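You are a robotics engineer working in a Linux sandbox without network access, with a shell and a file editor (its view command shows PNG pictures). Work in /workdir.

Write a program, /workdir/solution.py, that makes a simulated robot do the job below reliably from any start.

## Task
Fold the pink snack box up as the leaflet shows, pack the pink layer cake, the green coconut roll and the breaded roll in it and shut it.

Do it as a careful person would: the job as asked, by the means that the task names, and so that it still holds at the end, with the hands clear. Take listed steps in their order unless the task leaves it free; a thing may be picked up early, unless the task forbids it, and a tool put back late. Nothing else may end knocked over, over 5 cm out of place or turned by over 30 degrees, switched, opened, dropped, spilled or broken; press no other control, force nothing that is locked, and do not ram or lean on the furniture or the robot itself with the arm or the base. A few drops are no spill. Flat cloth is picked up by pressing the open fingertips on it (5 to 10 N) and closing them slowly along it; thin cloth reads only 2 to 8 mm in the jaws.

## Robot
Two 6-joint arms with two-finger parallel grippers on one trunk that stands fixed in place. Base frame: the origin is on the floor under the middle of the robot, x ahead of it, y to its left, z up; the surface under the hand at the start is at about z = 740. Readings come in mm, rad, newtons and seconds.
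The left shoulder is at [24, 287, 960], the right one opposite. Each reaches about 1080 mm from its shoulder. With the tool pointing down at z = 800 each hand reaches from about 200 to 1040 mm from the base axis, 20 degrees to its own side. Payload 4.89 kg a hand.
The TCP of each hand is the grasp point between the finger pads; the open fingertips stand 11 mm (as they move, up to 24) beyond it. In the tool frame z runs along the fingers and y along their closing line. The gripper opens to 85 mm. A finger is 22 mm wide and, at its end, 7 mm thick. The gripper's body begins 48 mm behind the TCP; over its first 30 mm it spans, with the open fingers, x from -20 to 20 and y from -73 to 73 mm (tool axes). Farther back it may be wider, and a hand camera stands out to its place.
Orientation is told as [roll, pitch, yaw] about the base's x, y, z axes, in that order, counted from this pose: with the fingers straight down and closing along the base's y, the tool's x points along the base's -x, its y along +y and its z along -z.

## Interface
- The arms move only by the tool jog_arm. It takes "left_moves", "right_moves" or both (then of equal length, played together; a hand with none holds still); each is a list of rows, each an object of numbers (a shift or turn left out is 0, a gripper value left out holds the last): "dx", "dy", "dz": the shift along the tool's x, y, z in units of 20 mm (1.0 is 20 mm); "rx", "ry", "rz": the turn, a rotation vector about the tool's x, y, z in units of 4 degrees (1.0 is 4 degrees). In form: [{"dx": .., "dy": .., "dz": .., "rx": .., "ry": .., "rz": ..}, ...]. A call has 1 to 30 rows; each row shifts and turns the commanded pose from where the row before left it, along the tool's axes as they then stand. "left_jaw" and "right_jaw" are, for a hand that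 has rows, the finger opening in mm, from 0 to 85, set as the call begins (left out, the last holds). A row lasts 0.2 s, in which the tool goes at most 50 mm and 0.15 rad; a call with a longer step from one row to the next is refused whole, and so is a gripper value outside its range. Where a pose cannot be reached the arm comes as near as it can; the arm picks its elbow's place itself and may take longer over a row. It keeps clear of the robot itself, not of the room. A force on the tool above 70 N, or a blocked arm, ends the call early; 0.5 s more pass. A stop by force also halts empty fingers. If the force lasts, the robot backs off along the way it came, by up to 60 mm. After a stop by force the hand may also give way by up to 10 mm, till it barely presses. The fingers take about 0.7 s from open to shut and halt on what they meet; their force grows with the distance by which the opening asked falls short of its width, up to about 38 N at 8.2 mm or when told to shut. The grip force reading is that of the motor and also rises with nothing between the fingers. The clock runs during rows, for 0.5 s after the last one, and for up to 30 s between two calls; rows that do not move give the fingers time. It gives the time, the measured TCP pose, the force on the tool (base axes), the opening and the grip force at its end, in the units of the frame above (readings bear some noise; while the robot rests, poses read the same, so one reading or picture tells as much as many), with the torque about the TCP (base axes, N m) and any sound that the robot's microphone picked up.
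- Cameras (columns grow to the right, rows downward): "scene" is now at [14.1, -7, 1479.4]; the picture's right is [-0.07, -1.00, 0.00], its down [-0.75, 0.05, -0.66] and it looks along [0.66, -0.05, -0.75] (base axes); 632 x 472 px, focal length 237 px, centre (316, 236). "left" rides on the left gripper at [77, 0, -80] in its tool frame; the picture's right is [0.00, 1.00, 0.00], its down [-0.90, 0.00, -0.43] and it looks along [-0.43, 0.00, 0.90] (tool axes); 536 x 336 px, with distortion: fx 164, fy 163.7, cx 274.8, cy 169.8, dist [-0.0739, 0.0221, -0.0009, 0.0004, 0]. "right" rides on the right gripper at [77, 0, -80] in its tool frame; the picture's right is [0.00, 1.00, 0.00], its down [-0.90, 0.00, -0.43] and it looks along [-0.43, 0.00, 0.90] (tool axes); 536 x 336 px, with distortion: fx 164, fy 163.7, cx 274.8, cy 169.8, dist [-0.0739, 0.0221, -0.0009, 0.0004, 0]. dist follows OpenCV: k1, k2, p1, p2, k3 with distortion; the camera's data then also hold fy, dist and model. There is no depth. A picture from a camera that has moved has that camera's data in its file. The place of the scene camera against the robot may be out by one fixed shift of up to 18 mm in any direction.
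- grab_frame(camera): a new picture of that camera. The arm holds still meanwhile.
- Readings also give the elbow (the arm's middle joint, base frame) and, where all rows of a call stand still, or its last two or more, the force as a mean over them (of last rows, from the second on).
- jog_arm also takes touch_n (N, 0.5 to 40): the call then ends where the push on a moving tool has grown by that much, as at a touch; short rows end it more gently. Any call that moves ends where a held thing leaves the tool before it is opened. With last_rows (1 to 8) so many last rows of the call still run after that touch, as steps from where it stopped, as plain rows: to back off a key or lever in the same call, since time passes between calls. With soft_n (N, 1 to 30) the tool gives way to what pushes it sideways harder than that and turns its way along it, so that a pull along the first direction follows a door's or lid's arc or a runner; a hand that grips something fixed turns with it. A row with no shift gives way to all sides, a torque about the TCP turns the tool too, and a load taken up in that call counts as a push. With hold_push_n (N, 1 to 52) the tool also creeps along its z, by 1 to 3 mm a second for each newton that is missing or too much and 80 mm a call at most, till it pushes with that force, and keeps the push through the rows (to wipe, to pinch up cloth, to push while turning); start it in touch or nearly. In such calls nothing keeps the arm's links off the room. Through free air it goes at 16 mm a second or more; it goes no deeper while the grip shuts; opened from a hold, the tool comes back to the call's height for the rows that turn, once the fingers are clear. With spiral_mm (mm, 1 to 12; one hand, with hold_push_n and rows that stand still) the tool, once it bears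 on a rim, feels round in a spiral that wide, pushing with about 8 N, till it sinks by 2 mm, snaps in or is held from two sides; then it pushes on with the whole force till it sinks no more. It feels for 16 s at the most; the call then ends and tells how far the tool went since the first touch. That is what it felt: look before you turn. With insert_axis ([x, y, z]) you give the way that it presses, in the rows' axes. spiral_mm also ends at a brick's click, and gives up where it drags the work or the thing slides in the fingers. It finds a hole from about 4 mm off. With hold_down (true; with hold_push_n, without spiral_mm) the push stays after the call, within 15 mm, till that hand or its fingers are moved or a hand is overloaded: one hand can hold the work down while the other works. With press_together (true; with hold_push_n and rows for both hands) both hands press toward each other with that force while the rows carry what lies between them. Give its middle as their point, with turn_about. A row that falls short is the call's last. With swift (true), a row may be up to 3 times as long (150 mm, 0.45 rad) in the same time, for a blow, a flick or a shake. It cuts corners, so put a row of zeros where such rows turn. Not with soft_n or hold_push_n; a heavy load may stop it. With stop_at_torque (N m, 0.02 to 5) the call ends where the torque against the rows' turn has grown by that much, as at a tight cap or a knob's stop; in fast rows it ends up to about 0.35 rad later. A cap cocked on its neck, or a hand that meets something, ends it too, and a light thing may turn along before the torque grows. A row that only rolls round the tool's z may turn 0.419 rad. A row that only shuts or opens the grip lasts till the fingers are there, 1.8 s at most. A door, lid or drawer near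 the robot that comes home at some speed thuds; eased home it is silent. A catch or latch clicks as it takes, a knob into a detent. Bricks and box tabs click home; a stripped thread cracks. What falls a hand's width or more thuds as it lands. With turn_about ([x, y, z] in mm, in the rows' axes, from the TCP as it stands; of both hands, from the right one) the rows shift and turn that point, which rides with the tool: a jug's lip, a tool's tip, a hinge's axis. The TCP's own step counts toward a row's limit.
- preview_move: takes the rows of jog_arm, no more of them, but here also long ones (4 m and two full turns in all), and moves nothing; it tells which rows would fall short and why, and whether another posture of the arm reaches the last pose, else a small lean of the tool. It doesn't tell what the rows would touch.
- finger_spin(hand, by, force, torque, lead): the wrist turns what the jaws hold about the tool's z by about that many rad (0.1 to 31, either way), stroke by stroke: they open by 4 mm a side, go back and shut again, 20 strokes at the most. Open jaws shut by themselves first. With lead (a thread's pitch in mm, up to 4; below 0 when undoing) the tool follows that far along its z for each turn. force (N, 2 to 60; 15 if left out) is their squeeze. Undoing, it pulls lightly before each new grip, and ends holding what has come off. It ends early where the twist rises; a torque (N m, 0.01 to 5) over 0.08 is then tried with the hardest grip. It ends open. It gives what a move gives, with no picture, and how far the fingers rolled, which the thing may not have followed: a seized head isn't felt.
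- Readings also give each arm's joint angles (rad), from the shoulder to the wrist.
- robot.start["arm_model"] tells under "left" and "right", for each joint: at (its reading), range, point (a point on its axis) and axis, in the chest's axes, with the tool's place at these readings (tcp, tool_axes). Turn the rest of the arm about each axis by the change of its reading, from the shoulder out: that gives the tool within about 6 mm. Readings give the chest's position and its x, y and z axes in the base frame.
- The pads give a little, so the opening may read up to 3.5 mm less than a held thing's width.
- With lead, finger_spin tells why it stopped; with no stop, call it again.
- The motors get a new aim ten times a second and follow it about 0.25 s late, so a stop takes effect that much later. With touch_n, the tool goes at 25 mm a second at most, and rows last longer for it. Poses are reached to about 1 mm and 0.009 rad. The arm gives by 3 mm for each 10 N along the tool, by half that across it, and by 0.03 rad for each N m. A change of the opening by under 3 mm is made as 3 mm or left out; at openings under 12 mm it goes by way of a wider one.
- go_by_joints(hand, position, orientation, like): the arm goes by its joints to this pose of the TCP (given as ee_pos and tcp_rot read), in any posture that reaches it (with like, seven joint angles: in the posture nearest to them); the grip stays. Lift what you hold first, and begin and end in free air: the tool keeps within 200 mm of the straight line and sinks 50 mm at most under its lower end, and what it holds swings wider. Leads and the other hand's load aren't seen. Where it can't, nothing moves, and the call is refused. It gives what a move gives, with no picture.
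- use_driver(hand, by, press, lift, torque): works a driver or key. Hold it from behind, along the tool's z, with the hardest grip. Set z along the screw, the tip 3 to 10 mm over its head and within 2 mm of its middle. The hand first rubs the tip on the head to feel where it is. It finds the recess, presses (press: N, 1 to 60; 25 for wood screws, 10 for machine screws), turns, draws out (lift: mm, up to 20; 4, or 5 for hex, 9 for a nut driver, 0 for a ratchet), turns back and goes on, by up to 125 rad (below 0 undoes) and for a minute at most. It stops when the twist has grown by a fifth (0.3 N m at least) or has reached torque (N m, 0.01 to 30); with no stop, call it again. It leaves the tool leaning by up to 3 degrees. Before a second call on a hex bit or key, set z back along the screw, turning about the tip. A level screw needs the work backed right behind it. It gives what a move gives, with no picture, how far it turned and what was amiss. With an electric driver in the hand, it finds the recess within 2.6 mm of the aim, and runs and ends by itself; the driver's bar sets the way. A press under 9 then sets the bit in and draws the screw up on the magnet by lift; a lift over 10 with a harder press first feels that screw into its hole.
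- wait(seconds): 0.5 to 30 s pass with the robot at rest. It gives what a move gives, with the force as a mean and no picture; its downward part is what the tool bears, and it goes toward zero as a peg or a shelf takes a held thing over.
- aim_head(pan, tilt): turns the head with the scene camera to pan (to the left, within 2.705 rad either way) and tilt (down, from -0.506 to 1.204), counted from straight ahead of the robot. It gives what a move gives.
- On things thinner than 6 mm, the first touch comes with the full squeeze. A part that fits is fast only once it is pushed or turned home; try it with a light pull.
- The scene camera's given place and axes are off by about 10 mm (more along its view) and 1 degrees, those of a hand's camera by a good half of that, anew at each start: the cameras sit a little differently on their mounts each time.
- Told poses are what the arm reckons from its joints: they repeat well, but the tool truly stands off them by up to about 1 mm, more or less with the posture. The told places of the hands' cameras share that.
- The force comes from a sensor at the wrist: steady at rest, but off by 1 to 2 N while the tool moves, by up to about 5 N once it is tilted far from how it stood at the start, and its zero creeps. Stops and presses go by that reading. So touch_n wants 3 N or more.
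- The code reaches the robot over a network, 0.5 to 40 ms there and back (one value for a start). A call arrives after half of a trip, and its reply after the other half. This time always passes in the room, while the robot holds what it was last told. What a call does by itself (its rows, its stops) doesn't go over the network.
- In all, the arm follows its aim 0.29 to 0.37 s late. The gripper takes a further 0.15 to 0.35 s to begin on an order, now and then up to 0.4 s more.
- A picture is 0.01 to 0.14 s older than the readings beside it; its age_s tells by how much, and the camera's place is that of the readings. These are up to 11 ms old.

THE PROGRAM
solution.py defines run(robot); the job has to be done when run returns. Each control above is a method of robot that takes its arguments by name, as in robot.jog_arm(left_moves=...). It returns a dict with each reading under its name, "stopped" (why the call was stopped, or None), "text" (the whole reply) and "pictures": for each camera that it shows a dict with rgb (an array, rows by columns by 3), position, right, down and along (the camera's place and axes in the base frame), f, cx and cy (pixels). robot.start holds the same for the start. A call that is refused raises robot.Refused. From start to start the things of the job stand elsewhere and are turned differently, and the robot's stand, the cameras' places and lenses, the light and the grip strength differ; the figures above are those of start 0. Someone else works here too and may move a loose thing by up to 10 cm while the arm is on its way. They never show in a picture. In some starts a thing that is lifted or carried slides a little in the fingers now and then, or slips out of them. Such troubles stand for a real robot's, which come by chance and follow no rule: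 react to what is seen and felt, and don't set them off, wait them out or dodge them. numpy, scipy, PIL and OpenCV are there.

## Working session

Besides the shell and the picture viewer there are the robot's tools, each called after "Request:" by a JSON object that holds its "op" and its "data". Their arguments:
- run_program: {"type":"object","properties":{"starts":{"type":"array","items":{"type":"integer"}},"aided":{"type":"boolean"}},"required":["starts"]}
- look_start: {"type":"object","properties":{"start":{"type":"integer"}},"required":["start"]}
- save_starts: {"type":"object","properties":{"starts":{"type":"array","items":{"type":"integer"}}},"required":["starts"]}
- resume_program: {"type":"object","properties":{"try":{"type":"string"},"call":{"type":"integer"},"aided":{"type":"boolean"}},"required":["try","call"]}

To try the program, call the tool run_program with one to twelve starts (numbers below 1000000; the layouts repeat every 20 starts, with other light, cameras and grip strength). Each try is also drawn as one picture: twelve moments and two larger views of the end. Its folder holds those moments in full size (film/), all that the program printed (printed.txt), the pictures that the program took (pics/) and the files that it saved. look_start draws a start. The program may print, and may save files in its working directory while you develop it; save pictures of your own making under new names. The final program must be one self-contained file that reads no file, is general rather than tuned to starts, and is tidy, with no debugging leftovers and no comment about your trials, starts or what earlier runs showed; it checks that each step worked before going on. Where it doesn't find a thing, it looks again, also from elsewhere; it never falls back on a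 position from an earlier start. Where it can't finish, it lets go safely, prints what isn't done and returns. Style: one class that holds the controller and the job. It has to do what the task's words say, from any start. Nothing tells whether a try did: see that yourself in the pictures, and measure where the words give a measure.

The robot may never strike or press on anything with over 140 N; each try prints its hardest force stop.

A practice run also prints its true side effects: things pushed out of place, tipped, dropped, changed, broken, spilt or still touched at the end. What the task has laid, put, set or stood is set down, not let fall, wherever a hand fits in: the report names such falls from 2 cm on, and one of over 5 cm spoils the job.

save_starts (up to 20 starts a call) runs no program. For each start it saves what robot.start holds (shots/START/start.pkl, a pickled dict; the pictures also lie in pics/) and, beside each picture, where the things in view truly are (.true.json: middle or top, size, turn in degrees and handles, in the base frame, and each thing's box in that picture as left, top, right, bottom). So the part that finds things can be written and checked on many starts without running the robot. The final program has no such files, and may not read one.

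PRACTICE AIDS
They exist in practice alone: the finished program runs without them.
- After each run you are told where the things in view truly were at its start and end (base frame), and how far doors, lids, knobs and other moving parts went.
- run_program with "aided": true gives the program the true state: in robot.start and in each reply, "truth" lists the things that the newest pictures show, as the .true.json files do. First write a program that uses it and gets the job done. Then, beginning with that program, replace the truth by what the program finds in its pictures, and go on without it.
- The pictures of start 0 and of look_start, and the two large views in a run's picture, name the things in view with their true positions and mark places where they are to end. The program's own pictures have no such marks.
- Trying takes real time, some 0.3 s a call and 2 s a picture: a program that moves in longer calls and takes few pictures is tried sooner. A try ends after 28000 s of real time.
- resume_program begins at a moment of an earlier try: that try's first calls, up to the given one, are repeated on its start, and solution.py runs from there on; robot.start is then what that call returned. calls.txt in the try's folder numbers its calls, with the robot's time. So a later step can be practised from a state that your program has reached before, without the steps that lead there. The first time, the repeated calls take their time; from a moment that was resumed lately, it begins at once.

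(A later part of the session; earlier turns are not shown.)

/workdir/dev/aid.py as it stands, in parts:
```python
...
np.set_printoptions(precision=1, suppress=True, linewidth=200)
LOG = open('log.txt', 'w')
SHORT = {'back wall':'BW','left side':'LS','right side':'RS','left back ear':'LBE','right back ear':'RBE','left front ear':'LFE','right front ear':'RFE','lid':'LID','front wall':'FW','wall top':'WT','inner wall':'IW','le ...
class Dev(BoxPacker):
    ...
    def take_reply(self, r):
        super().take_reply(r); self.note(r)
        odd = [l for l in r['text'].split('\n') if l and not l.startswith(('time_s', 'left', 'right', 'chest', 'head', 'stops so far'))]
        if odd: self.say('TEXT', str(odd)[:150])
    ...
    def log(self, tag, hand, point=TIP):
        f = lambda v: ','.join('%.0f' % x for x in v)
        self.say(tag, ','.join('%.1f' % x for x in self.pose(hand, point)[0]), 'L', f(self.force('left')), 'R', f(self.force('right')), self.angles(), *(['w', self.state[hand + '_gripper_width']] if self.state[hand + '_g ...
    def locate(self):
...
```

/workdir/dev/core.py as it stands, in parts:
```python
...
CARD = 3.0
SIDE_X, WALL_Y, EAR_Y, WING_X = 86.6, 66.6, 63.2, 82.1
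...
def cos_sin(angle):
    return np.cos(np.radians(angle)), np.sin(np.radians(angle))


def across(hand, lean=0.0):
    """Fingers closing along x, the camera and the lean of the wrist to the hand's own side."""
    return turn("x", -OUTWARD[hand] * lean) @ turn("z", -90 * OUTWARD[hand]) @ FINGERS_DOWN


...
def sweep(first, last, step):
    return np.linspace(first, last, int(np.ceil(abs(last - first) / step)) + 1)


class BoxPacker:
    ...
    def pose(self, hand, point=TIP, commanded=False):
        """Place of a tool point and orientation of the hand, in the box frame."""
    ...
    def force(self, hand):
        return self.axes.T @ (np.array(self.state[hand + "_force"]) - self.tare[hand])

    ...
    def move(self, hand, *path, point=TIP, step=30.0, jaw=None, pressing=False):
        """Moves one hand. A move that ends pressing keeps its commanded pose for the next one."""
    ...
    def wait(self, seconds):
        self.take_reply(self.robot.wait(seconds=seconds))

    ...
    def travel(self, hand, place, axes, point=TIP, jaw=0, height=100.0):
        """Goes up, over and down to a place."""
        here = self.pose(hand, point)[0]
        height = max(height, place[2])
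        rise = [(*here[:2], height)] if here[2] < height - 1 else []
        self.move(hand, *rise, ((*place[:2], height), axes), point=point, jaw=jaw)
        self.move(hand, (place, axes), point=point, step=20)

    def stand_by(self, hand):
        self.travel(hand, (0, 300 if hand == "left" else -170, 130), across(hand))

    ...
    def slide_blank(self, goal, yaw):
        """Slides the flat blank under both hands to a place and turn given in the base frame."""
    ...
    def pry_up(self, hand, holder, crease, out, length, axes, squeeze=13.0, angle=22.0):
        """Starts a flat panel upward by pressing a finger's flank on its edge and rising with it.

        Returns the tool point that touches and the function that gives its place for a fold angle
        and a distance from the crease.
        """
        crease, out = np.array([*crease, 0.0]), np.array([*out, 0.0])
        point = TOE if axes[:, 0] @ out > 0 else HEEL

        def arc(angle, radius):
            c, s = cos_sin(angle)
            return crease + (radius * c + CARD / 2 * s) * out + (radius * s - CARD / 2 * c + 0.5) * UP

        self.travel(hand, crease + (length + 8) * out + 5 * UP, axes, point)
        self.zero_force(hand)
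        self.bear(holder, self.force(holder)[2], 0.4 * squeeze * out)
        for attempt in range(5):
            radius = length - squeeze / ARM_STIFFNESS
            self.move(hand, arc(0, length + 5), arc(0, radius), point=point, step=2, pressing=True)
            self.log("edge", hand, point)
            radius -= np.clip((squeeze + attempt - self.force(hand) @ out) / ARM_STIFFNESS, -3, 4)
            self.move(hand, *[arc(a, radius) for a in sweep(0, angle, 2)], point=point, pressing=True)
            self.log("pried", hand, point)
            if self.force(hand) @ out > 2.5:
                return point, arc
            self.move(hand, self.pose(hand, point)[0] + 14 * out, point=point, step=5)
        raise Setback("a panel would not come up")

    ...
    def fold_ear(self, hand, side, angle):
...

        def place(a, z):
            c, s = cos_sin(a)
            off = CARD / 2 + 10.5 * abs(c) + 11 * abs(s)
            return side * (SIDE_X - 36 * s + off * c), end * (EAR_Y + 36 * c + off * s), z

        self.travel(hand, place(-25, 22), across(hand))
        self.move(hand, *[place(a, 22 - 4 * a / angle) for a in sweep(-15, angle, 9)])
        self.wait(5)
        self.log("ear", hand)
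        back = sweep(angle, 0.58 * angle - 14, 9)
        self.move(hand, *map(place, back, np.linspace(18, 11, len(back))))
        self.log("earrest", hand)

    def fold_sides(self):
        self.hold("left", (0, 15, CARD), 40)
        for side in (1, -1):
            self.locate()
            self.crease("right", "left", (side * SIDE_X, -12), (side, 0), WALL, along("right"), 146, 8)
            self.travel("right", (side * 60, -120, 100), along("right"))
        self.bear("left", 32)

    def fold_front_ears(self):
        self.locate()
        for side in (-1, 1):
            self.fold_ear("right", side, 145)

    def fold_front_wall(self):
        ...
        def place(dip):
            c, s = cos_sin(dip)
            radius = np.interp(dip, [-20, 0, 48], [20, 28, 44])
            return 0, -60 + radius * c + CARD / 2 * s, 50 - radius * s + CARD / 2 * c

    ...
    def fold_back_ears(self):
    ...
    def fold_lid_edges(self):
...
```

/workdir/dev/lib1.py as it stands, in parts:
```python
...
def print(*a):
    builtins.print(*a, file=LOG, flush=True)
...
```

```bash
cd /workdir; cat dev/steps.py; echo -----; cat dev/vis.py; ls runs | tail; ls runs/032_start0 runs/032_start0/film; cat runs/032_start0/log.txt | cut -c1-250
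```

```text
def hold(b, h, x, y, lean=40, w=0, depth=12):
    L = tool(-90, lean, 90) if h == 'left' else tool(90, lean, -90)
    pt = [11, 0, tipz(w)]
    p = b.meas(h, pt)[0]
    if p[2] < 8:
        b.go(h, ([p[0], p[1], 12], L), pt=pt, step=6, sync=False)
        b.go(h, [([x, y, 12], L), ([x, y, 6], L)], jaw=w, pt=pt, step=12)
    else:
        b.go(h, [([x, y, 70], L), ([x, y, 6], L)], jaw=w, pt=pt)
    b.go(h, ([x, y, 3 - depth], L), step=3, pt=pt, tag='hold')
def side(b, s, amax=160):
    R = tool(0); pt = np.array([11 * s, 0, 24]); y = 0
    b.go('right', [([143 * s, -100, 110], R), ([143 * s, y, 60], R), ([143 * s, y, 4], R)], jaw=0, pt=pt)
    b.frame()
    b.go('right', ([141 * s, y, -.5], R), pt=pt)
    b.go('right', ([130 * s, y, -.5], R), pt=pt, sync=False, step=2)
    b.go('right', ([130 * s, y, 6], R), pt=pt, sync=False, step=1.5)
    b.go('right', [([131 * s, y, 2], R), ([141 * s, y, 2], R), ([141 * s, y, -.5], R)], pt=pt, sync=False, step=2)
    b.go('right', ([130 * s, y, -.5], R), pt=pt, sync=False, step=2)
    def P(a, r, y=y):
        c, n = cs(a)
        return ([s * (86.6 + r * c + 1.5 * n), y, 1 + r * n - 1.5 * c], R)
    b.go('right', [P(a, 43) for a in np.arange(2, 21, 2)], pt=pt, sync=False, tag='20')
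    b.go('right', [P(a, 43 + (a - 20) / 8) for a in np.arange(23, 48, 3)], pt=pt, sync=False)
    b.go('right', [P(a, np.interp(a, [50, 60, 90], [46, 43, 42]), np.interp(a, [60, 100], [y, -25])) for a in np.arange(50, amax + 1, 5)], pt=pt, sync=False, tag='max')
    b.wait(8, tag='')
    b.go('right', [P(a, 42, -25) for a in np.arange(amax - 10, 70, -10)], pt=pt, sync=False, tag='rest')
    b.go('right', [([100 * s, -25, 70], R), ([100 * s, -110, 110], R)], pt=pt)
def ear(b, h, s, e, amax, out):
    R = tool(90 if h == 'right' else -90)
    def P(a, z=14, dx=0):
        c, n = cs(a)
        d = 1.5 + 10.5 * abs(c) + 11 * abs(n)
        return ([s * (86.6 + out + dx - 36 * n + d * c), e * (63.2 + 36 * c + d * n), z], R)
    b.go(h, [P(0, 90, 20), P(0, 14, 20)], jaw=0, step=20)
    b.frame()
    b.go(h, [P(a) for a in np.arange(0, 91, 10)], step=8)
    b.go(h, [P(a) for a in np.linspace(100, amax, 8)], step=8, tag='earmax', sync=False)
    b.wait(5, h, tag='')
    b.go(h, [P(a) for a in np.linspace(amax, 80, 8)] + [P(80, 90)], step=15, tag='earrest')
def front_lift(b):
    R = tool(90); pt = np.array([-11, 0, 24]); E = -171.5
    def P(d, z): return ([0, E + d, z], R)
    b.go('right', [P(-8, 90), P(-8, 4)], jaw=0, pt=pt)
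    b.frame()
    b.go('right', P(-5, -.5), pt=pt)
    b.go('right', P(6.5, -.5), pt=pt, sync=False, step=2)
    b.go('right', P(6.5, 8), pt=pt, sync=False, step=1.5)
    b.go('right', [P(6, 2), P(-5, 2), P(-5, -.5), P(6.5, -.5)], pt=pt, sync=False, step=2)
    def Q(a, r):
        c, n = cs(a)
        return ([0, -66.5 - r * c - 1.5 * n, 1 + r * n - 1.5 * c], R)
    b.go('right', [Q(a, np.interp(a, [0, 30, 60, 100], [98.5, 97, 93, 85])) for a in np.arange(2, 61, 2)], pt=pt, sync=False, tag='fw60')
    b.go('right', [Q(a, np.interp(a, [0, 30, 60, 100], [98.5, 97, 93, 85])) for a in np.arange(65, 101, 5)], pt=pt, sync=False, tag='fw100')
def drag(b, goal, yaw, depth=4, w=0):
    pts = {'left': np.array([30, 170, 0.]), 'right': np.array([0, -10, 0.])}
    Rs = {'left': tool(-90), 'right': tool(90)}
    pt = np.array([0, 0, tipz(w)])
    for h in pts:
        b.go(h, [(pts[h] + [0, 0, 150], Rs[h]), (pts[h] + [0, 0, 7], Rs[h])], jaw=w, pt=pt)
    for h in pts:
        b.go(h, (pts[h] + [0, 0, 3 - depth], Rs[h]), step=3, pt=pt, tag='press')
    y0 = np.degrees(np.arctan2(b.B[1, 0], b.B[0, 0]))
    d = b.B.T @ (np.array([*goal, 740.]) - b.o)
    rows = {}
    for h in pts:
        path = [(d * t + rot('z', (yaw - y0) * t) @ (pts[h] + [0, 0, 3 - depth]), rot('z', (yaw - y0) * t) @ Rs[h]) for t in np.linspace(0, 1, 21)[1:]]
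        rows[h] = b.rows(h, path, pt, 99, 99, False)
    b.jog('left', rows['left'], 'dragged', right_moves=rows['right'])
    for h in pts:
        b.rel(h, [[0, 0, 10], [0, 0, 30], [0, 0, 40], [0, 0, 40]])
    b.frame()
def roll(b):
    R = tool(90); pt = np.array([-11, 0, 24])
    def P(phi, rho, fw=84):
        c, n = cs(phi); C, N = cs(fw)
        return [0, -66.5 - 50 * C + rho * c, 1.5 + 50 * N + rho * n]
    b.frame()
    for phi in (45, 30, 15, 5):
        b.go('right', (P(phi, 42), R), pt=pt, step=3, tag='phi%d' % phi)
    b.snap('right', 'a')
def tuck(b):
    R = tool(90); pt = np.array([11, 0, 24])
    def P(phi, rho):
        c, n = cs(phi)
        return ([0, -60 + rho * c - 1.5 * n, 52 + rho * n + 1.5 * c], R)
    for phi in (3, -15, -30, -45, -60, -68):
        b.go('right', P(phi, min(44, 28 - phi / 3)), pt=pt, step=2, sync=False)
    for y, z in ((-55, 24), (-59, 34), (-66, 36), (-66, 28), (-66, 22), (-66, 16), (-66, 10)):
        r = b.go('right', ([0, y, z], R), pt=pt, step=1.5, tag='in', sync=False)
        print([l for l in r['text'].split('\n') if 'ound' in l or 'lick' in l], set(r) - set(b.robot.start))
    b.go('right', ([0, -45, 20], R), pt=pt, step=3, tag='off', sync=False)
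    b.go('right', ([0, -45, 90], R), pt=pt, step=10, tag='up')
    b.snap('right', 'k'); b.snap('left', 'l')
def press_top(b):
    R = tool(90, 20, -90); pt = np.array([-5, 0, 24])
    b.go('right', [([0, -63, 80], tool(90)), ([0, -63, 58], tool(90))], pt=pt)
    r = b.go('right', ([0, -63, 42], tool(90)), pt=pt, step=2, tag='top')
    print([l for l in r['text'].split('\n') if 'ound' in l or 'lick' in l], set(r) - set(b.robot.start))
    b.go('right', ([0, -63, 80], tool(90)), pt=pt, step=10, sync=False, tag='up')
def flap(b, h, hinge, d, L, yaw, amax=170, rr=35):
    """hinge: point on the hinge; d: outward unit vector"""
    R = tool(yaw); d = np.array([*d, 0.]); hinge = np.array([*hinge, 0.]); Z = np.array([0, 0, 1.])
    pt = np.array([-11 * np.sign(R[:, 0] @ d), 0, 24])
    def Q(r, z): return (hinge + r * d + z * Z, R)
    def P(a, r):
        c, n = cs(a)
        return Q(r * c + 1.5 * n, 1 + r * n - 1.5 * c)
    b.go(h, [Q(L + 7, 90), Q(L + 7, 4)], jaw=0, pt=pt)
    b.frame()
    b.go(h, [Q(L + 5, -.5), Q(L - 6, -.5), Q(L - 6, 6), Q(L - 5, 2), Q(L + 4, 2)], pt=pt, step=2, tag='pre')
    b.go(h, [Q(L + 4, -.5), Q(L - 6, -.5)] + [P(a, L - 6.5) for a in np.arange(2, 21, 2)], pt=pt, step=2, tag='20')
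    b.go(h, [P(a, L - 6.5 + (a - 20) / 8) for a in np.arange(23, 48, 3)], pt=pt, sync=False)
    b.go(h, [P(a, np.interp(a, [50, 60, 90], [L - 4, L - 6, rr])) for a in np.arange(50, amax + 1, 5)], pt=pt, sync=False, tag='max')
    b.wait(8, h, tag='')
    b.go(h, [P(a, rr) for a in np.arange(amax - 10, 75, -10)] + [Q(10, 90)], pt=pt, sync=False, tag='rest')
def lid(b):
    R = tool(-90); pt = np.array([-11, 0, 24]); E = 241.5
    def P(d, z): return ([0, E - d, z], R)
    b.go('left', [P(-12, 90), P(-12, 5)], jaw=0, pt=pt)
    b.frame()
    b.go('left', [P(-5, .5), P(5, .5)], pt=pt, step=2, tag='edge')
    def Q(a, r, dz=0):
        c, n = cs(a)
        return ([0, 66.6 + r * c + 1.5 * n, 1 + r * n - 1.5 * c - dz], R)
    b.go('left', [Q(a, 169 - a / 20) for a in np.arange(2, 61, 2)], pt=pt, sync=False, tag='60')
    b.wait(3, tag='')
    b.go('left', [Q(a, 166 + (60 - a) / 2) for a in np.arange(55, 14, -5)], pt=pt, sync=False, tag='back')
    b.snap('scene', 's')
    b.go('left', [Q(15, 188, 22), Q(22, 170, 22)], pt=pt, step=4, tag='again')
    for a0 in (22, 50):
        b.go('left', [Q(a, 170 - (a - 22) / 12, 22) for a in np.arange(a0 + 4, a0 + 29, 4)], pt=pt, sync=False)
    def S(bw, ld, r=102):
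        c, n = cs(bw); C, N = cs(bw + ld)
        return ([0, 66.6 + 50 * c + r * C + 1.5 * N, 1.5 + 50 * n + r * N - 1.5 * C], tool(-90, np.interp(bw + ld, [90, 150], [0, 35]), 90))
    for bw, ld in ((65, 42), (78, 42), (88, 42), (86, 55), (85, 70), (85, 78), (86, 84), (88, 87), (90, 90), (90, 92), (90, 95)):
        b.go('left', S(bw, ld), pt=pt, sync=False, step=4, tag='shut')
    b.go('left', S(90, 50), pt=pt, sync=False, step=8, tag='free')
    b.wait(3)
    b.snap('left', 'l')
-----
import numpy as np, cv2, pickle, json, glob
def project(pic, P):
    d = np.asarray(P, float) - pic['position']
    z = d @ np.asarray(pic['along']); x = d @ np.asarray(pic['right']) / z; y = d @ np.asarray(pic['down']) / z
    r2 = x*x+y*y
    if 'dist' in pic:
        k1,k2,p1,p2,k3 = pic['dist']
        g = 1+k1*r2+k2*r2*r2+k3*r2**3
        x, y = x*g+2*p1*x*y+p2*(r2+2*x*x), y*g+p1*(r2+2*y*y)+2*p2*x*y
    uv = np.stack([pic['f']*x+pic['cx'], pic.get('fy',pic['f'])*y+pic['cy']], -1)
    uv[z<=1] = -1e4
    return uv
def load(path):
    p = json.load(open(path.replace('.png','.json'))); p['rgb']=cv2.imread(path)[:,:,::-1].copy(); return p
023_start19
024_start19
025_start19
026_start19
027_start19
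028_start19
029_start19
030_start19
031_start19
032_start0
runs/032_start0:
calls.txt
film
film.png
log.txt
pics
printed.txt
solution.py

runs/032_start0/film:
00_0s.png
01_11s.png
02_21s.png
03_31s.png
04_45s.png
05_52s.png
06_68s.png
07_74s.png
08_88s.png
09_102s.png
10_108s.png
11_114s.png
44.7 edge 136.1,-12.0,0.2 L -5,1,33 R 13,1,-0 (623,72,2)
47.9 pried 132.9,-12.2,17.3 L -6,1,33 R 14,1,-0 RS=20 (622,72,2)
63.4 creased 53.9,-11.8,28.3 L -6,1,32 R 5,-1,5 RS=141 RBE=-14 RFE=-14
66.1 rest 104.3,-12.3,39.4 L -5,0,33 R -0,-0,0 RS=83 RBE=-1 RFE=-1
77.4 edge -135.7,-11.5,-2.0 L 5,-1,30 R -12,1,3 
80.6 pried -133.5,-11.6,12.9 L 6,-2,30 R -12,1,-1 LS=17 (623,72,2)
96.1 creased -52.7,-11.7,27.3 L 7,-1,30 R -7,-0,4 LS=143 LBE=-19 LFE=-19
98.8 rest -103.0,-11.7,39.1 L 6,-1,30 R 0,1,-0 LS=84 LBE=-7 LFE=-7
114.0 TEXT ['stopped in row 19 (left hand): the force on the tool passed its limit at 70 N (the readings are from after the stop); the commanded pose is now the 
```

```bash
cd /workdir; tail -8 runs/032_start0/calls.txt | cut -c1-400; tail -3 runs/032_start0/log.txt; cat runs/032_start0/printed.txt | tail; tail -20 runs/032_start0/solution.py
```

```text
39 101.2 s jog_arm
40 102.1 s jog_arm
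41 103.0 s jog_arm
42 103.9 s jog_arm
43 104.8 s jog_arm
44 108.1 s jog_arm
45 109.7 s jog_arm
46 114.0 s jog_arm
96.1 creased -52.7,-11.7,27.3 L 7,-1,30 R -7,-0,4 LS=143 LBE=-19 LFE=-19
98.8 rest -103.0,-11.7,39.1 L 6,-1,30 R 0,1,-0 LS=84 LBE=-7 LFE=-7
114.0 TEXT ['stopped in row 19 (left hand): the force on the tool passed its limit at 70 N (the readings are from after the stop); the commanded pose is now the 
    ~~~~~~~~~~~~~^^^^^^^^^^^^^^^^^^^^
  File "solution.py", line 227, in fold_ear
    self.move(hand, *[place(a, 22 - 4 * a / angle) for a in sweep(-15, angle, 9)])
    ~~~~~~~~~^^^^^^^^^^^^^^^^^^^^^^^^^^^^^^^^^^^^^^^^^^^^^^^^^^^^^^^^^^^^^^^^^^^^^
  File "solution.py", line 120, in move
    self.jog(**{hand + "_moves": rows[first : first + 30]}, **grip)
    ~~~~~~~~^^^^^^^^^^^^^^^^^^^^^^^^^^^^^^^^^^^^^^^^^^^^^^^^^^^^^^^
  File "solution.py", line 113, in jog
    raise Setback(self.state["stopped"])
<run_path>.Setback: stopped in row 19 (left hand): the force on the tool passed its limit at 70 N (the readings are from after the stop); the commanded pose is now the measured one
        f = lambda v: ','.join('%.0f' % x for x in v)
        self.say(tag, ','.join('%.1f' % x for x in self.pose(hand, point)[0]), 'L', f(self.force('left')), 'R', f(self.force('right')), self.angles(), *(['w', self.state[hand + '_gripper_width']] if self.state[hand + '_gripper_width'] > 1 else []))
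    def locate(self):
        b = self.truth['pink snack box']
        self.origin = np.array([*b['centre'][:2], 740.]); self.axes = turn('z', b['yaw'])
        num = den = 0
        for n in ('back wall', 'front wall', 'left side', 'right side', 'lid', 'lid flap', 'wall top', 'inner wall'):
            x = self.seen.get('pink snack box ' + n)
            for k in ('centre', 'pivot') if x else ():
                v = self.axes.T @ (np.array(x[k]) - self.origin)
                num += v[0] * v[1] * (1 if 'side' in n else -1); den += v[0]**2 + v[1]**2
        self.axes = turn('z', b['yaw'] + np.clip(np.degrees(num / (den + 1e4)), -.5, .5))
    def snap(self, cam, name):
        r = self.robot.grab_frame(camera=cam); self.note(r)
        pickle.dump(r['pictures'][cam], open(name + '.pkl', 'wb'))
        self.say('snap', name, self.angles())
def run(robot):
    b = Dev(robot); b.locate()
    b.slide_blank((615, 70), 0); b.locate(); b.stand_by('right')
    b.fold_sides(); b.fold_front_ears(); b.fold_front_wall(); b.fold_back_ears(); b.fold_lid_edges()
```

View /workdir/runs/032_start0/film.png

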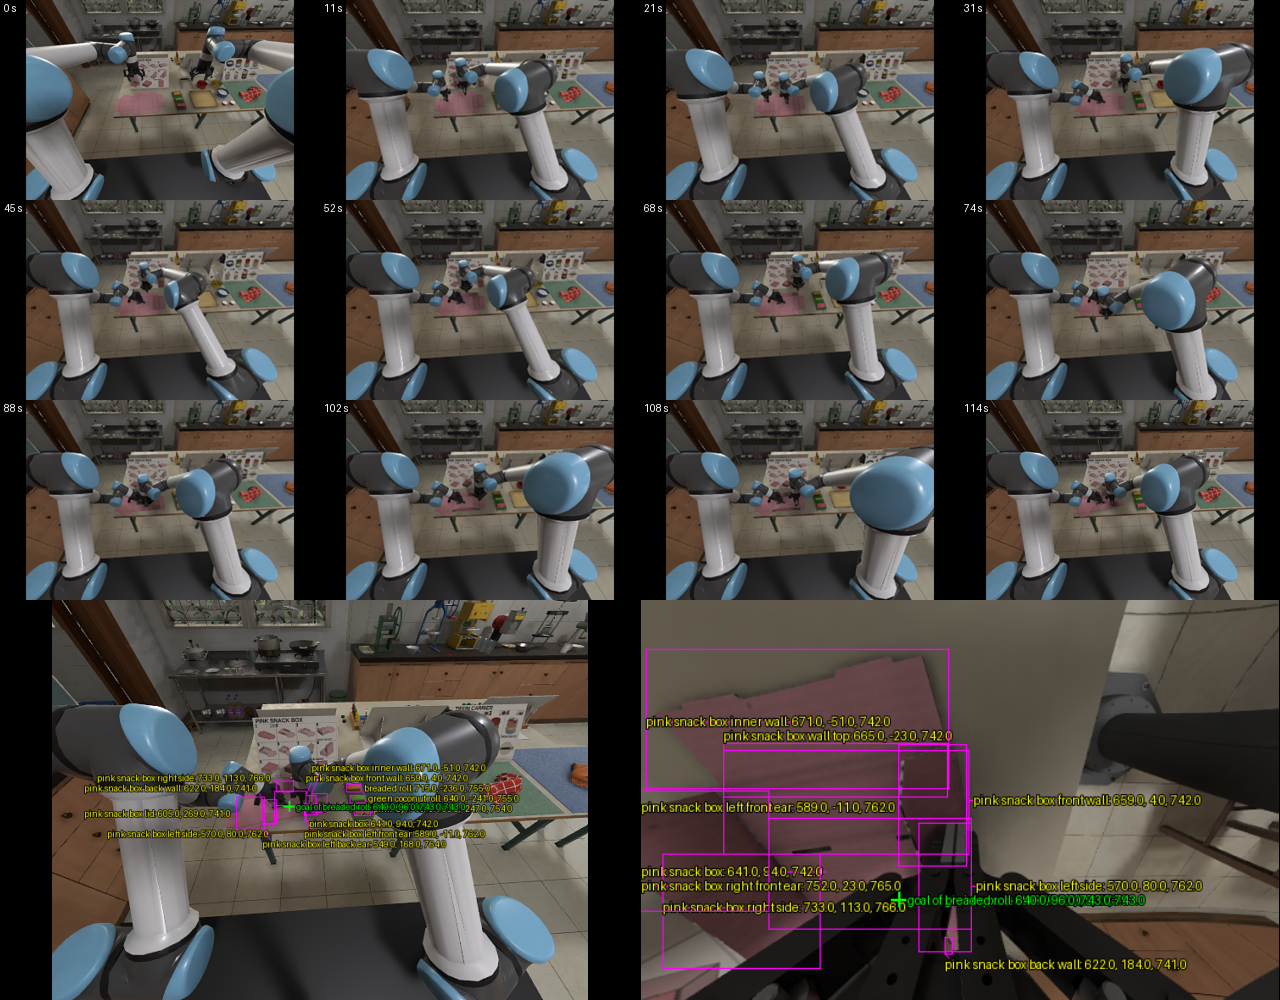

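```bash
cd /workdir; python3 - <<'EOF'
s=open('dev/core.py').read()
s=s.replace('''        def place(a, z):
            c, s = cos_sin(a)
            off = CARD / 2 + 10.5 * abs(c) + 11 * abs(s)
            return side * (SIDE_X - 36 * s + off * c), end * (EAR_Y + 36 * c + off * s), z

        self.travel(hand, place(-25, 22), across(hand))
        self.move(hand, *[place(a, 22 - 4 * a / angle) for a in sweep(-15, angle, 9)])
        self.wait(5)
        self.log("ear", hand)
        back = sweep(angle, 0.58 * angle - 14, 9)
        self.move(hand, *map(place, back, np.linspace(18, 11, len(back))))
''','''        def place(a):
            c, s = cos_sin(a)
            off = CARD / 2 + 10.5 * abs(c) + 11 * abs(s)
            return side * (SIDE_X - 36 * s + off * c), end * (EAR_Y + 36 * c + off * s), 12

        self.travel(hand, place(-30), across(hand))
        self.move(hand, *map(place, sweep(-15, angle, 7)))
        self.wait(5)
        self.log("ear", hand)
        self.move(hand, *map(place, sweep(angle, 0.58 * angle - 14, 9)))
''')
open('dev/core.py','w').write(s)
EOF
dev/mk <<'EOF'
def run(robot):
    b = Dev(robot); b.locate()
    b.slide_blank((615, 70), 0); b.locate(); b.stand_by('right')
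    b.fold_sides(); b.fold_front_ears(); b.fold_front_wall(); b.fold_back_ears(); b.fold_lid_edges()
EOF
```

```text
(no output)
```

Request:
{"op": "run_program", "data": {"starts": [0], "aided": true}}

```text
start 0: the program crashed; ended at 198 s after 82 calls; force stops 0; side effects: kue box is still touched; picture: runs/033_start0/film.png
truly, at the start (base frame, mm): pink snack box middle [639.0, 79.0, 741.0], turned 4.0 degrees; pink layer cake middle [565.0, -247.0, 754.0], turned -90.0 degrees; pink snack box inside top [639.0, 81.0, 743.0], turned 4.0 degrees; green coconut roll middle [640.0, -241.0, 755.0], turned -86.0 degrees; breaded roll middle [715.0, -236.0, 755.0], turned -82.0 degrees; pink snack box back wall middle [632.0, 171.0, 741.0], turned to -0.0 degrees (shut 90.0, open 0.0); pink snack box left side middle [528.0, 71.0, 741.0], turned to -0.0 degrees (shut 90.0, open 0.0); pink snack box left back ear middle [521.0, 162.0, 741.0], turned to 0.0 degrees (shut 90.0, open 0.0); pink snack box right side middle [751.0, 87.0, 741.0], turned to -0.0 degrees (shut 90.0, open 0.0); pink snack box right back ear middle [744.0, 178.0, 741.0], turned to 0.0 degrees (shut 90.0, open 0.0); pink snack box lid middle [626.0, 257.0, 741.0], turned to -0.0 degrees (shut 90.0, open 0.0); pink snack box front wall middle [646.0, -12.0, 741.0], turned to -0.0 degrees (shut 90.0, open 0.0); pink snack box wall top middle [648.0, -41.0, 741.0], turned to -0.0 degrees (shut 90.0, open 0.0); pink snack box left lid wing middle [525.0, 252.0, 741.0], turned to 0.0 degrees (shut 90.0, open 0.0); pink snack box right lid wing middle [726.0, 267.0, 741.0], turned to 0.0 degrees (shut 90.0, open 0.0); pink snack box left front ear middle [535.0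, -21.0, 741.0], turned to -0.0 degrees (shut 90.0, open 0.0)
truly, at the end (base frame, mm): pink snack box middle [623.0, 71.0, 741.0], turned 2.0 degrees; pink layer cake middle [565.0, -247.0, 754.0], turned -90.0 degrees; pink snack box inside top [623.0, 73.0, 743.0], turned 2.0 degrees; green coconut roll middle [640.0, -241.0, 755.0], turned -86.0 degrees; breaded roll middle [715.0, -236.0, 755.0], turned -82.0 degrees; pink snack box front wall middle [626.0, -20.0, 742.0], turned to 0.1 degrees (shut 90.0, open 0.0); pink snack box left front ear middle [564.0, 2.0, 771.0], turned to 81.8 degrees (shut 90.0, open 0.0); pink snack box right front ear middle [686.0, 6.0, 769.0], turned to 82.6 degrees (shut 90.0, open 0.0); pink snack box back wall middle [620.0, 163.0, 741.0], turned to 0.0 degrees (shut 90.0, open 0.0); pink snack box wall top middle [627.0, -49.0, 742.0], turned to 7.3 degrees (shut 90.0, open 0.0); pink snack box left side middle [533.0, 68.0, 766.0], turned to 80.8 degrees (shut 90.0, open 0.0); pink snack box right side middle [712.0, 74.0, 767.0], turned to 84.2 degrees (shut 90.0, open 0.0); pink snack box inner wall middle [628.0, -77.0, 745.0], turned to -1.5 degrees (shut 90.0, open 0.0); pink snack box left back ear middle [527.0, 159.0, 766.0], turned to -5.4 degrees (shut 90.0, open 0.0); pink snack box right back ear middle [718.0, 164.0, 765.0], turned to -18.6 degrees (shut 90.0, open 0.0); pink snack box lid middle [618.0, 249.0, 742.0], turned to -0.0 degrees (shut 90.0, open 0.0)
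truly, parts that move: pink snack box back wall turns from 90 (shut) to 0 (open) degrees: -0 at the start, -0 to -0 on the way, 0 at the end; pink snack box left side turns from 90 (shut) to 0 (open) degrees: -0 at the start, -0 to 142.3 on the way, 80.8 at the end; pink snack box left back ear turns from 90 (shut) to 0 (open) degrees: 0 at the start, -17.2 to 0 on the way, -5.4 at the end; pink snack box right side turns from 90 (shut) to 0 (open) degrees: -0 at the start, -0 to 149.3 on the way, 84.2 at the end; pink snack box right back ear turns from 90 (shut) to 0 (open) degrees: 0 at the start, -38.9 to 0 on the way, -18.6 at the end; pink snack box lid turns from 90 (shut) to 0 (open) degrees: -0 at the start, -0 to -0 on the way, -0 at the end; pink snack box front wall turns from 90 (shut) to 0 (open) degrees: -0 at the start, -0 to 4.6 on the way, 0.1 at the end; pink snack box wall top turns from 90 (shut) to 0 (open) degrees: -0 at the start, -0 to 8.3 on the way, 7.3 at the end
Traceback (most recent call last):
  File "solution.py", line 369, in run
    b.fold_sides(); b.fold_front_ears(); b.fold_front_wall(); b.fold_back_ears(); b.fold_lid_edges()
                                         ~~~~~~~~~~~~~~~~~^^
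  File "solution.py", line 276, in fold_front_wall
    raise Setback("the tabs did not click home")
<run_path>.Setback: the tabs did not click home
```

```bash
cd /workdir; dev/pr
```

```text
/workdir/runs/033_start0
44.9 edge 136.1,-11.8,0.2 L -7,1,33 R 13,1,-1 (623,72,2)
48.0 pried 133.1,-11.7,17.4 L -7,1,33 R 13,1,-1 RS=20
63.6 creased 53.9,-12.3,21.9 L -7,0,32 R 10,0,6 RS=149 RBE=-39 RFE=-39 (622,72,2)
66.3 rest 102.4,-12,31.2 L -7,0,32 R -0,0,-0 RS=88 RBE=-19 RFE=-19 (623,72,2)
78.5 edge -136.4,-11.9,-1.5 L 5,1,32 R -14,0,2 
81.6 pried -133.8,-12,13.7 L 5,0,32 R -13,1,-1 LS=18 (623,71,2)
97.2 creased -53.6,-12.3,27.8 L 7,0,31 R -8,-2,4 LS=142 LBE=-17 LFE=-17 (624,71,2)
99.9 rest -104.2,-12.2,39.8 L 6,0,32 R -1,-0,-0 LS=84 LBE=-5 LFE=-5
120.2 ear -52.3,-43.7,12.1 L 1,-1,33 R -1,-1,-0 LS=85 LFE=141 (623,71,2)
122.9 earrest -57.8,-89.7,11.3 L 1,-1,33 R -0,0,-1 LS=81 LFE=82
138.2 ear 52.2,-43.5,12.1 L 0,-1,33 R -1,-1,0 RFE=142
140.9 earrest 57.8,-89.6,11.5 L 1,-1,33 R -1,0,-1 RS=84 RFE=83
148.4 edge 0.7,-170.8,-0.1 L -1,5,34 R -2,-12,5 
150.7 pried 1.1,-167.6,22.4 L -2,5,34 R -1,-10,1 FW=5 WT=8 IW=8 (623,72,2)
157.2 raised 1.3,-53.3,83.7 L -1,4,34 R -0,0,0 FW=0 WT=7 IW=-2 (623,71,2)
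159.5 over -0.6,-35,71.7 L -1,4,34 R -0,-1,-0 
162.0 dip-10 0.3,-36.7,55.8 L -1,4,34 R 0,-1,0 
163.6 dip0 1,-32,52.2 L -1,4,34 R 1,-0,-1 
165.5 dip15 0.3,-28,43.6 L -2,5,34 R 1,-0,-0 
168.2 dip40 0.1,-27.7,25.4 L -2,5,34 R 0,-1,-1 
171.3 dip66 0.4,-41.1,10.7 L -2,4,34 R 1,-0,-1 
174.3 in 0.3,-50.2,15.8 L 1,-3,33 R 0,-0,-1 
176.1 in 0.5,-56.3,23.8 L 1,-3,32 R 0,-0,-1 
177.8 in 0.2,-64.2,29.4 L 1,-3,32 R -1,0,-1 
180.1 in 0.5,-64.2,16.3 L 1,-3,32 R -0,-0,-0 
182.0 in 0.9,-64.5,6.2 L 1,-3,33 R -0,-0,-0 
184.3 off 0.4,-45.1,15.9 L 1,-3,32 R 0,-1,-0 
196.9 seated -0.8,-62.7,22.8 L -2,-1,33 R -0,0,1 
```

```bash
cd /workdir; python3 - <<'EOF'
s=open('dev/core.py').read()
s=s.replace('''            if self.force(hand) @ out > 2.5:
                return point, arc
            self.move(hand, self.pose(hand, point)[0] + 14 * out, point=point, step=5)
''','''            if attempt and self.force(hand) @ out > 2.5:
                return point, arc
            self.move(hand, self.pose(hand, point)[0] + 14 * out, point=point, step=4)
''')
s=s.replace('''for a in sweep(0, angle, 2)], point=point, pressing=True)''','''for a in sweep(0, angle if attempt else 0.6 * angle, 2)], point=point, pressing=True)''')
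open('dev/core.py','w').write(s)
s=open('dev/aid.py').read()
s=s.replace('''        odd = [l''','''        self.calls += 1
        print(self.calls, '%.1f' % r['time_s'], *['%s %s e%s f%s' % (h[0], self.pose(h)[0], self.pose(h)[0] - self.pose(h, commanded=True)[0], self.force(h)) for h in ('left', 'right')], file=CALLS, flush=True)
        odd = [l''')
s=s.replace("LOG = open('log.txt', 'w')","LOG = open('log.txt', 'w'); CALLS = open('all.txt', 'w')")
open('dev/aid.py','w').write(s)
EOF
dev/mk <<'EOF'
def run(robot):
    b = Dev(robot); b.locate()
    b.slide_blank((615, 70), 0); b.locate(); b.stand_by('right')
    b.fold_sides(); b.fold_front_ears(); b.fold_front_wall(); b.fold_back_ears(); b.fold_lid_edges()
EOF
```

```text
(no output)
```

Request:
{"op": "run_program", "data": {"starts": [0], "aided": true}}

```text
start 0: the program crashed; ended at 339 s after 141 calls; force stops 0; side effects: kue box lid is still touched; picture: runs/034_start0/film.png
truly, at the start (base frame, mm): pink snack box middle [639.0, 79.0, 741.0], turned 4.0 degrees; pink layer cake middle [565.0, -247.0, 754.0], turned -90.0 degrees; pink snack box inside top [639.0, 81.0, 743.0], turned 4.0 degrees; green coconut roll middle [640.0, -241.0, 755.0], turned -86.0 degrees; breaded roll middle [715.0, -236.0, 755.0], turned -82.0 degrees; pink snack box back wall middle [632.0, 171.0, 741.0], turned to -0.0 degrees (shut 90.0, open 0.0); pink snack box left side middle [528.0, 71.0, 741.0], turned to -0.0 degrees (shut 90.0, open 0.0); pink snack box left back ear middle [521.0, 162.0, 741.0], turned to 0.0 degrees (shut 90.0, open 0.0); pink snack box right side middle [751.0, 87.0, 741.0], turned to -0.0 degrees (shut 90.0, open 0.0); pink snack box right back ear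 middle [744.0, 178.0, 741.0], turned to 0.0 degrees (shut 90.0, open 0.0); pink snack box lid middle [626.0, 257.0, 741.0], turned to -0.0 degrees (shut 90.0, open 0.0); pink snack box front wall middle [646.0, -12.0, 741.0], turned to -0.0 degrees (shut 90.0, open 0.0); pink snack box wall top middle [648.0, -41.0, 741.0], turned to -0.0 degrees (shut 90.0, open 0.0); pink snack box left lid wing middle [525.0, 252.0, 741.0], turned to 0.0 degrees (shut 90.0, open 0.0); pink snack box right lid wing middle [726.0, 267.0, 741.0], turned to 0.0 degrees (shut 90.0, open 0.0); pink snack box left front ear middle [535.0, -21.0, 741.0], turned to -0.0 degrees (shut 90.0, open 0.0)
truly, at the end (base frame, mm): pink snack box middle [623.0, 72.0, 742.0], turned 2.0 degrees; pink layer cake middle [565.0, -247.0, 754.0], turned -90.0 degrees; pink snack box inside top [623.0, 74.0, 743.0], turned 2.0 degrees; green coconut roll middle [640.0, -241.0, 755.0], turned -86.0 degrees; breaded roll middle [715.0, -236.0, 755.0], turned -82.0 degrees; pink snack box lid middle [618.0, 251.0, 741.0], turned to 0.0 degrees (shut 90.0, open 0.0); pink snack box left lid wing middle [517.0, 250.0, 742.0], turned to 1.1 degrees (shut 90.0, open 0.0); pink snack box back wall middle [620.0, 164.0, 741.0], turned to -0.0 degrees (shut 90.0, open 0.0); pink snack box right lid wing middle [718.0, 257.0, 742.0], turned to 0.1 degrees (shut 90.0, open 0.0); pink snack box left back ear middle [562.0, 132.0, 767.0], turned to 93.4 degrees (shut 90.0, open 0.0); pink snack box lid flap middle [615.0, 332.0, 741.0], turned to 0.0 degrees (shut 90.0, open 0.0); pink snack box right back ear middle [680.0, 136.0, 767.0], turned to 93.5 degrees (shut 90.0, open 0.0); pink snack box left side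 middle [536.0, 70.0, 767.0], turned to 89.2 degrees (shut 90.0, open 0.0); pink snack box right side middle [710.0, 75.0, 767.0], turned to 89.2 degrees (shut 90.0, open 0.0); pink snack box inner wall middle [625.0, 13.0, 767.0], turned to 90.9 degrees (shut 90.0, open 0.0); pink snack box wall top middle [625.0, 9.0, 792.0], turned to 88.3 degrees (shut 90.0, open 0.0)
truly, parts that move: pink snack box back wall turns from 90 (shut) to 0 (open) degrees: -0 at the start, -0 to -0 on the way, -0 at the end; pink snack box left side turns from 90 (shut) to 0 (open) degrees: -0 at the start, -0 to 142.6 on the way, 89.2 at the end; pink snack box left back ear turns from 90 (shut) to 0 (open) degrees: 0 at the start, -18.1 to 161.9 on the way, 93.4 at the end; pink snack box right side turns from 90 (shut) to 0 (open) degrees: -0 at the start, -0 to 151.6 on the way, 89.2 at the end; pink snack box right back ear turns from 90 (shut) to 0 (open) degrees: 0 at the start, -47.7 to 159.7 on the way, 93.5 at the end; pink snack box lid turns from 90 (shut) to 0 (open) degrees: -0 at the start, -0 to -0 on the way, 0 at the end; pink snack box front wall turns from 90 (shut) to 0 (open) degrees: -0 at the start, -0 to 91.2 on the way, 89.4 at the end; pink snack box wall top turns from 90 (shut) to 0 (open) degrees: -0 at the start, -0 to 89.6 on the way, 88.3 at the end
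Traceback (most recent call last):
  File "solution.py", line 371, in run
    b.fold_sides(); b.fold_front_ears(); b.fold_front_wall(); b.fold_back_ears(); b.fold_lid_edges()
                                                                                  ~~~~~~~~~~~~~~~~^^
  File "solution.py", line 293, in fold_lid_edges
    self.crease("left", "right", (side * WING_X, 200), (side, 0), FLAP, along("left"), 160, 6)
    ~~~~~~~~~~~^^^^^^^^^^^^^^^^^^^^^^^^^^^^^^^^^^^^^^^^^^^^^^^^^^^^^^^^^^^^^^^^^^^^^^^^^^^^^^^
  File "solution.py", line 208, in crease
    point, arc = self.pry_up(hand, holder, crease, out, length, axes)
                 ~~~~~~~~~~~^^^^^^^^^^^^^^^^^^^^^^^^^^^^^^^^^^^^^^^^^
  File "solution.py", line 204, in pry_up
    raise Setback("a panel would not come up")
<run_path>.Setback: a panel would not come up
```

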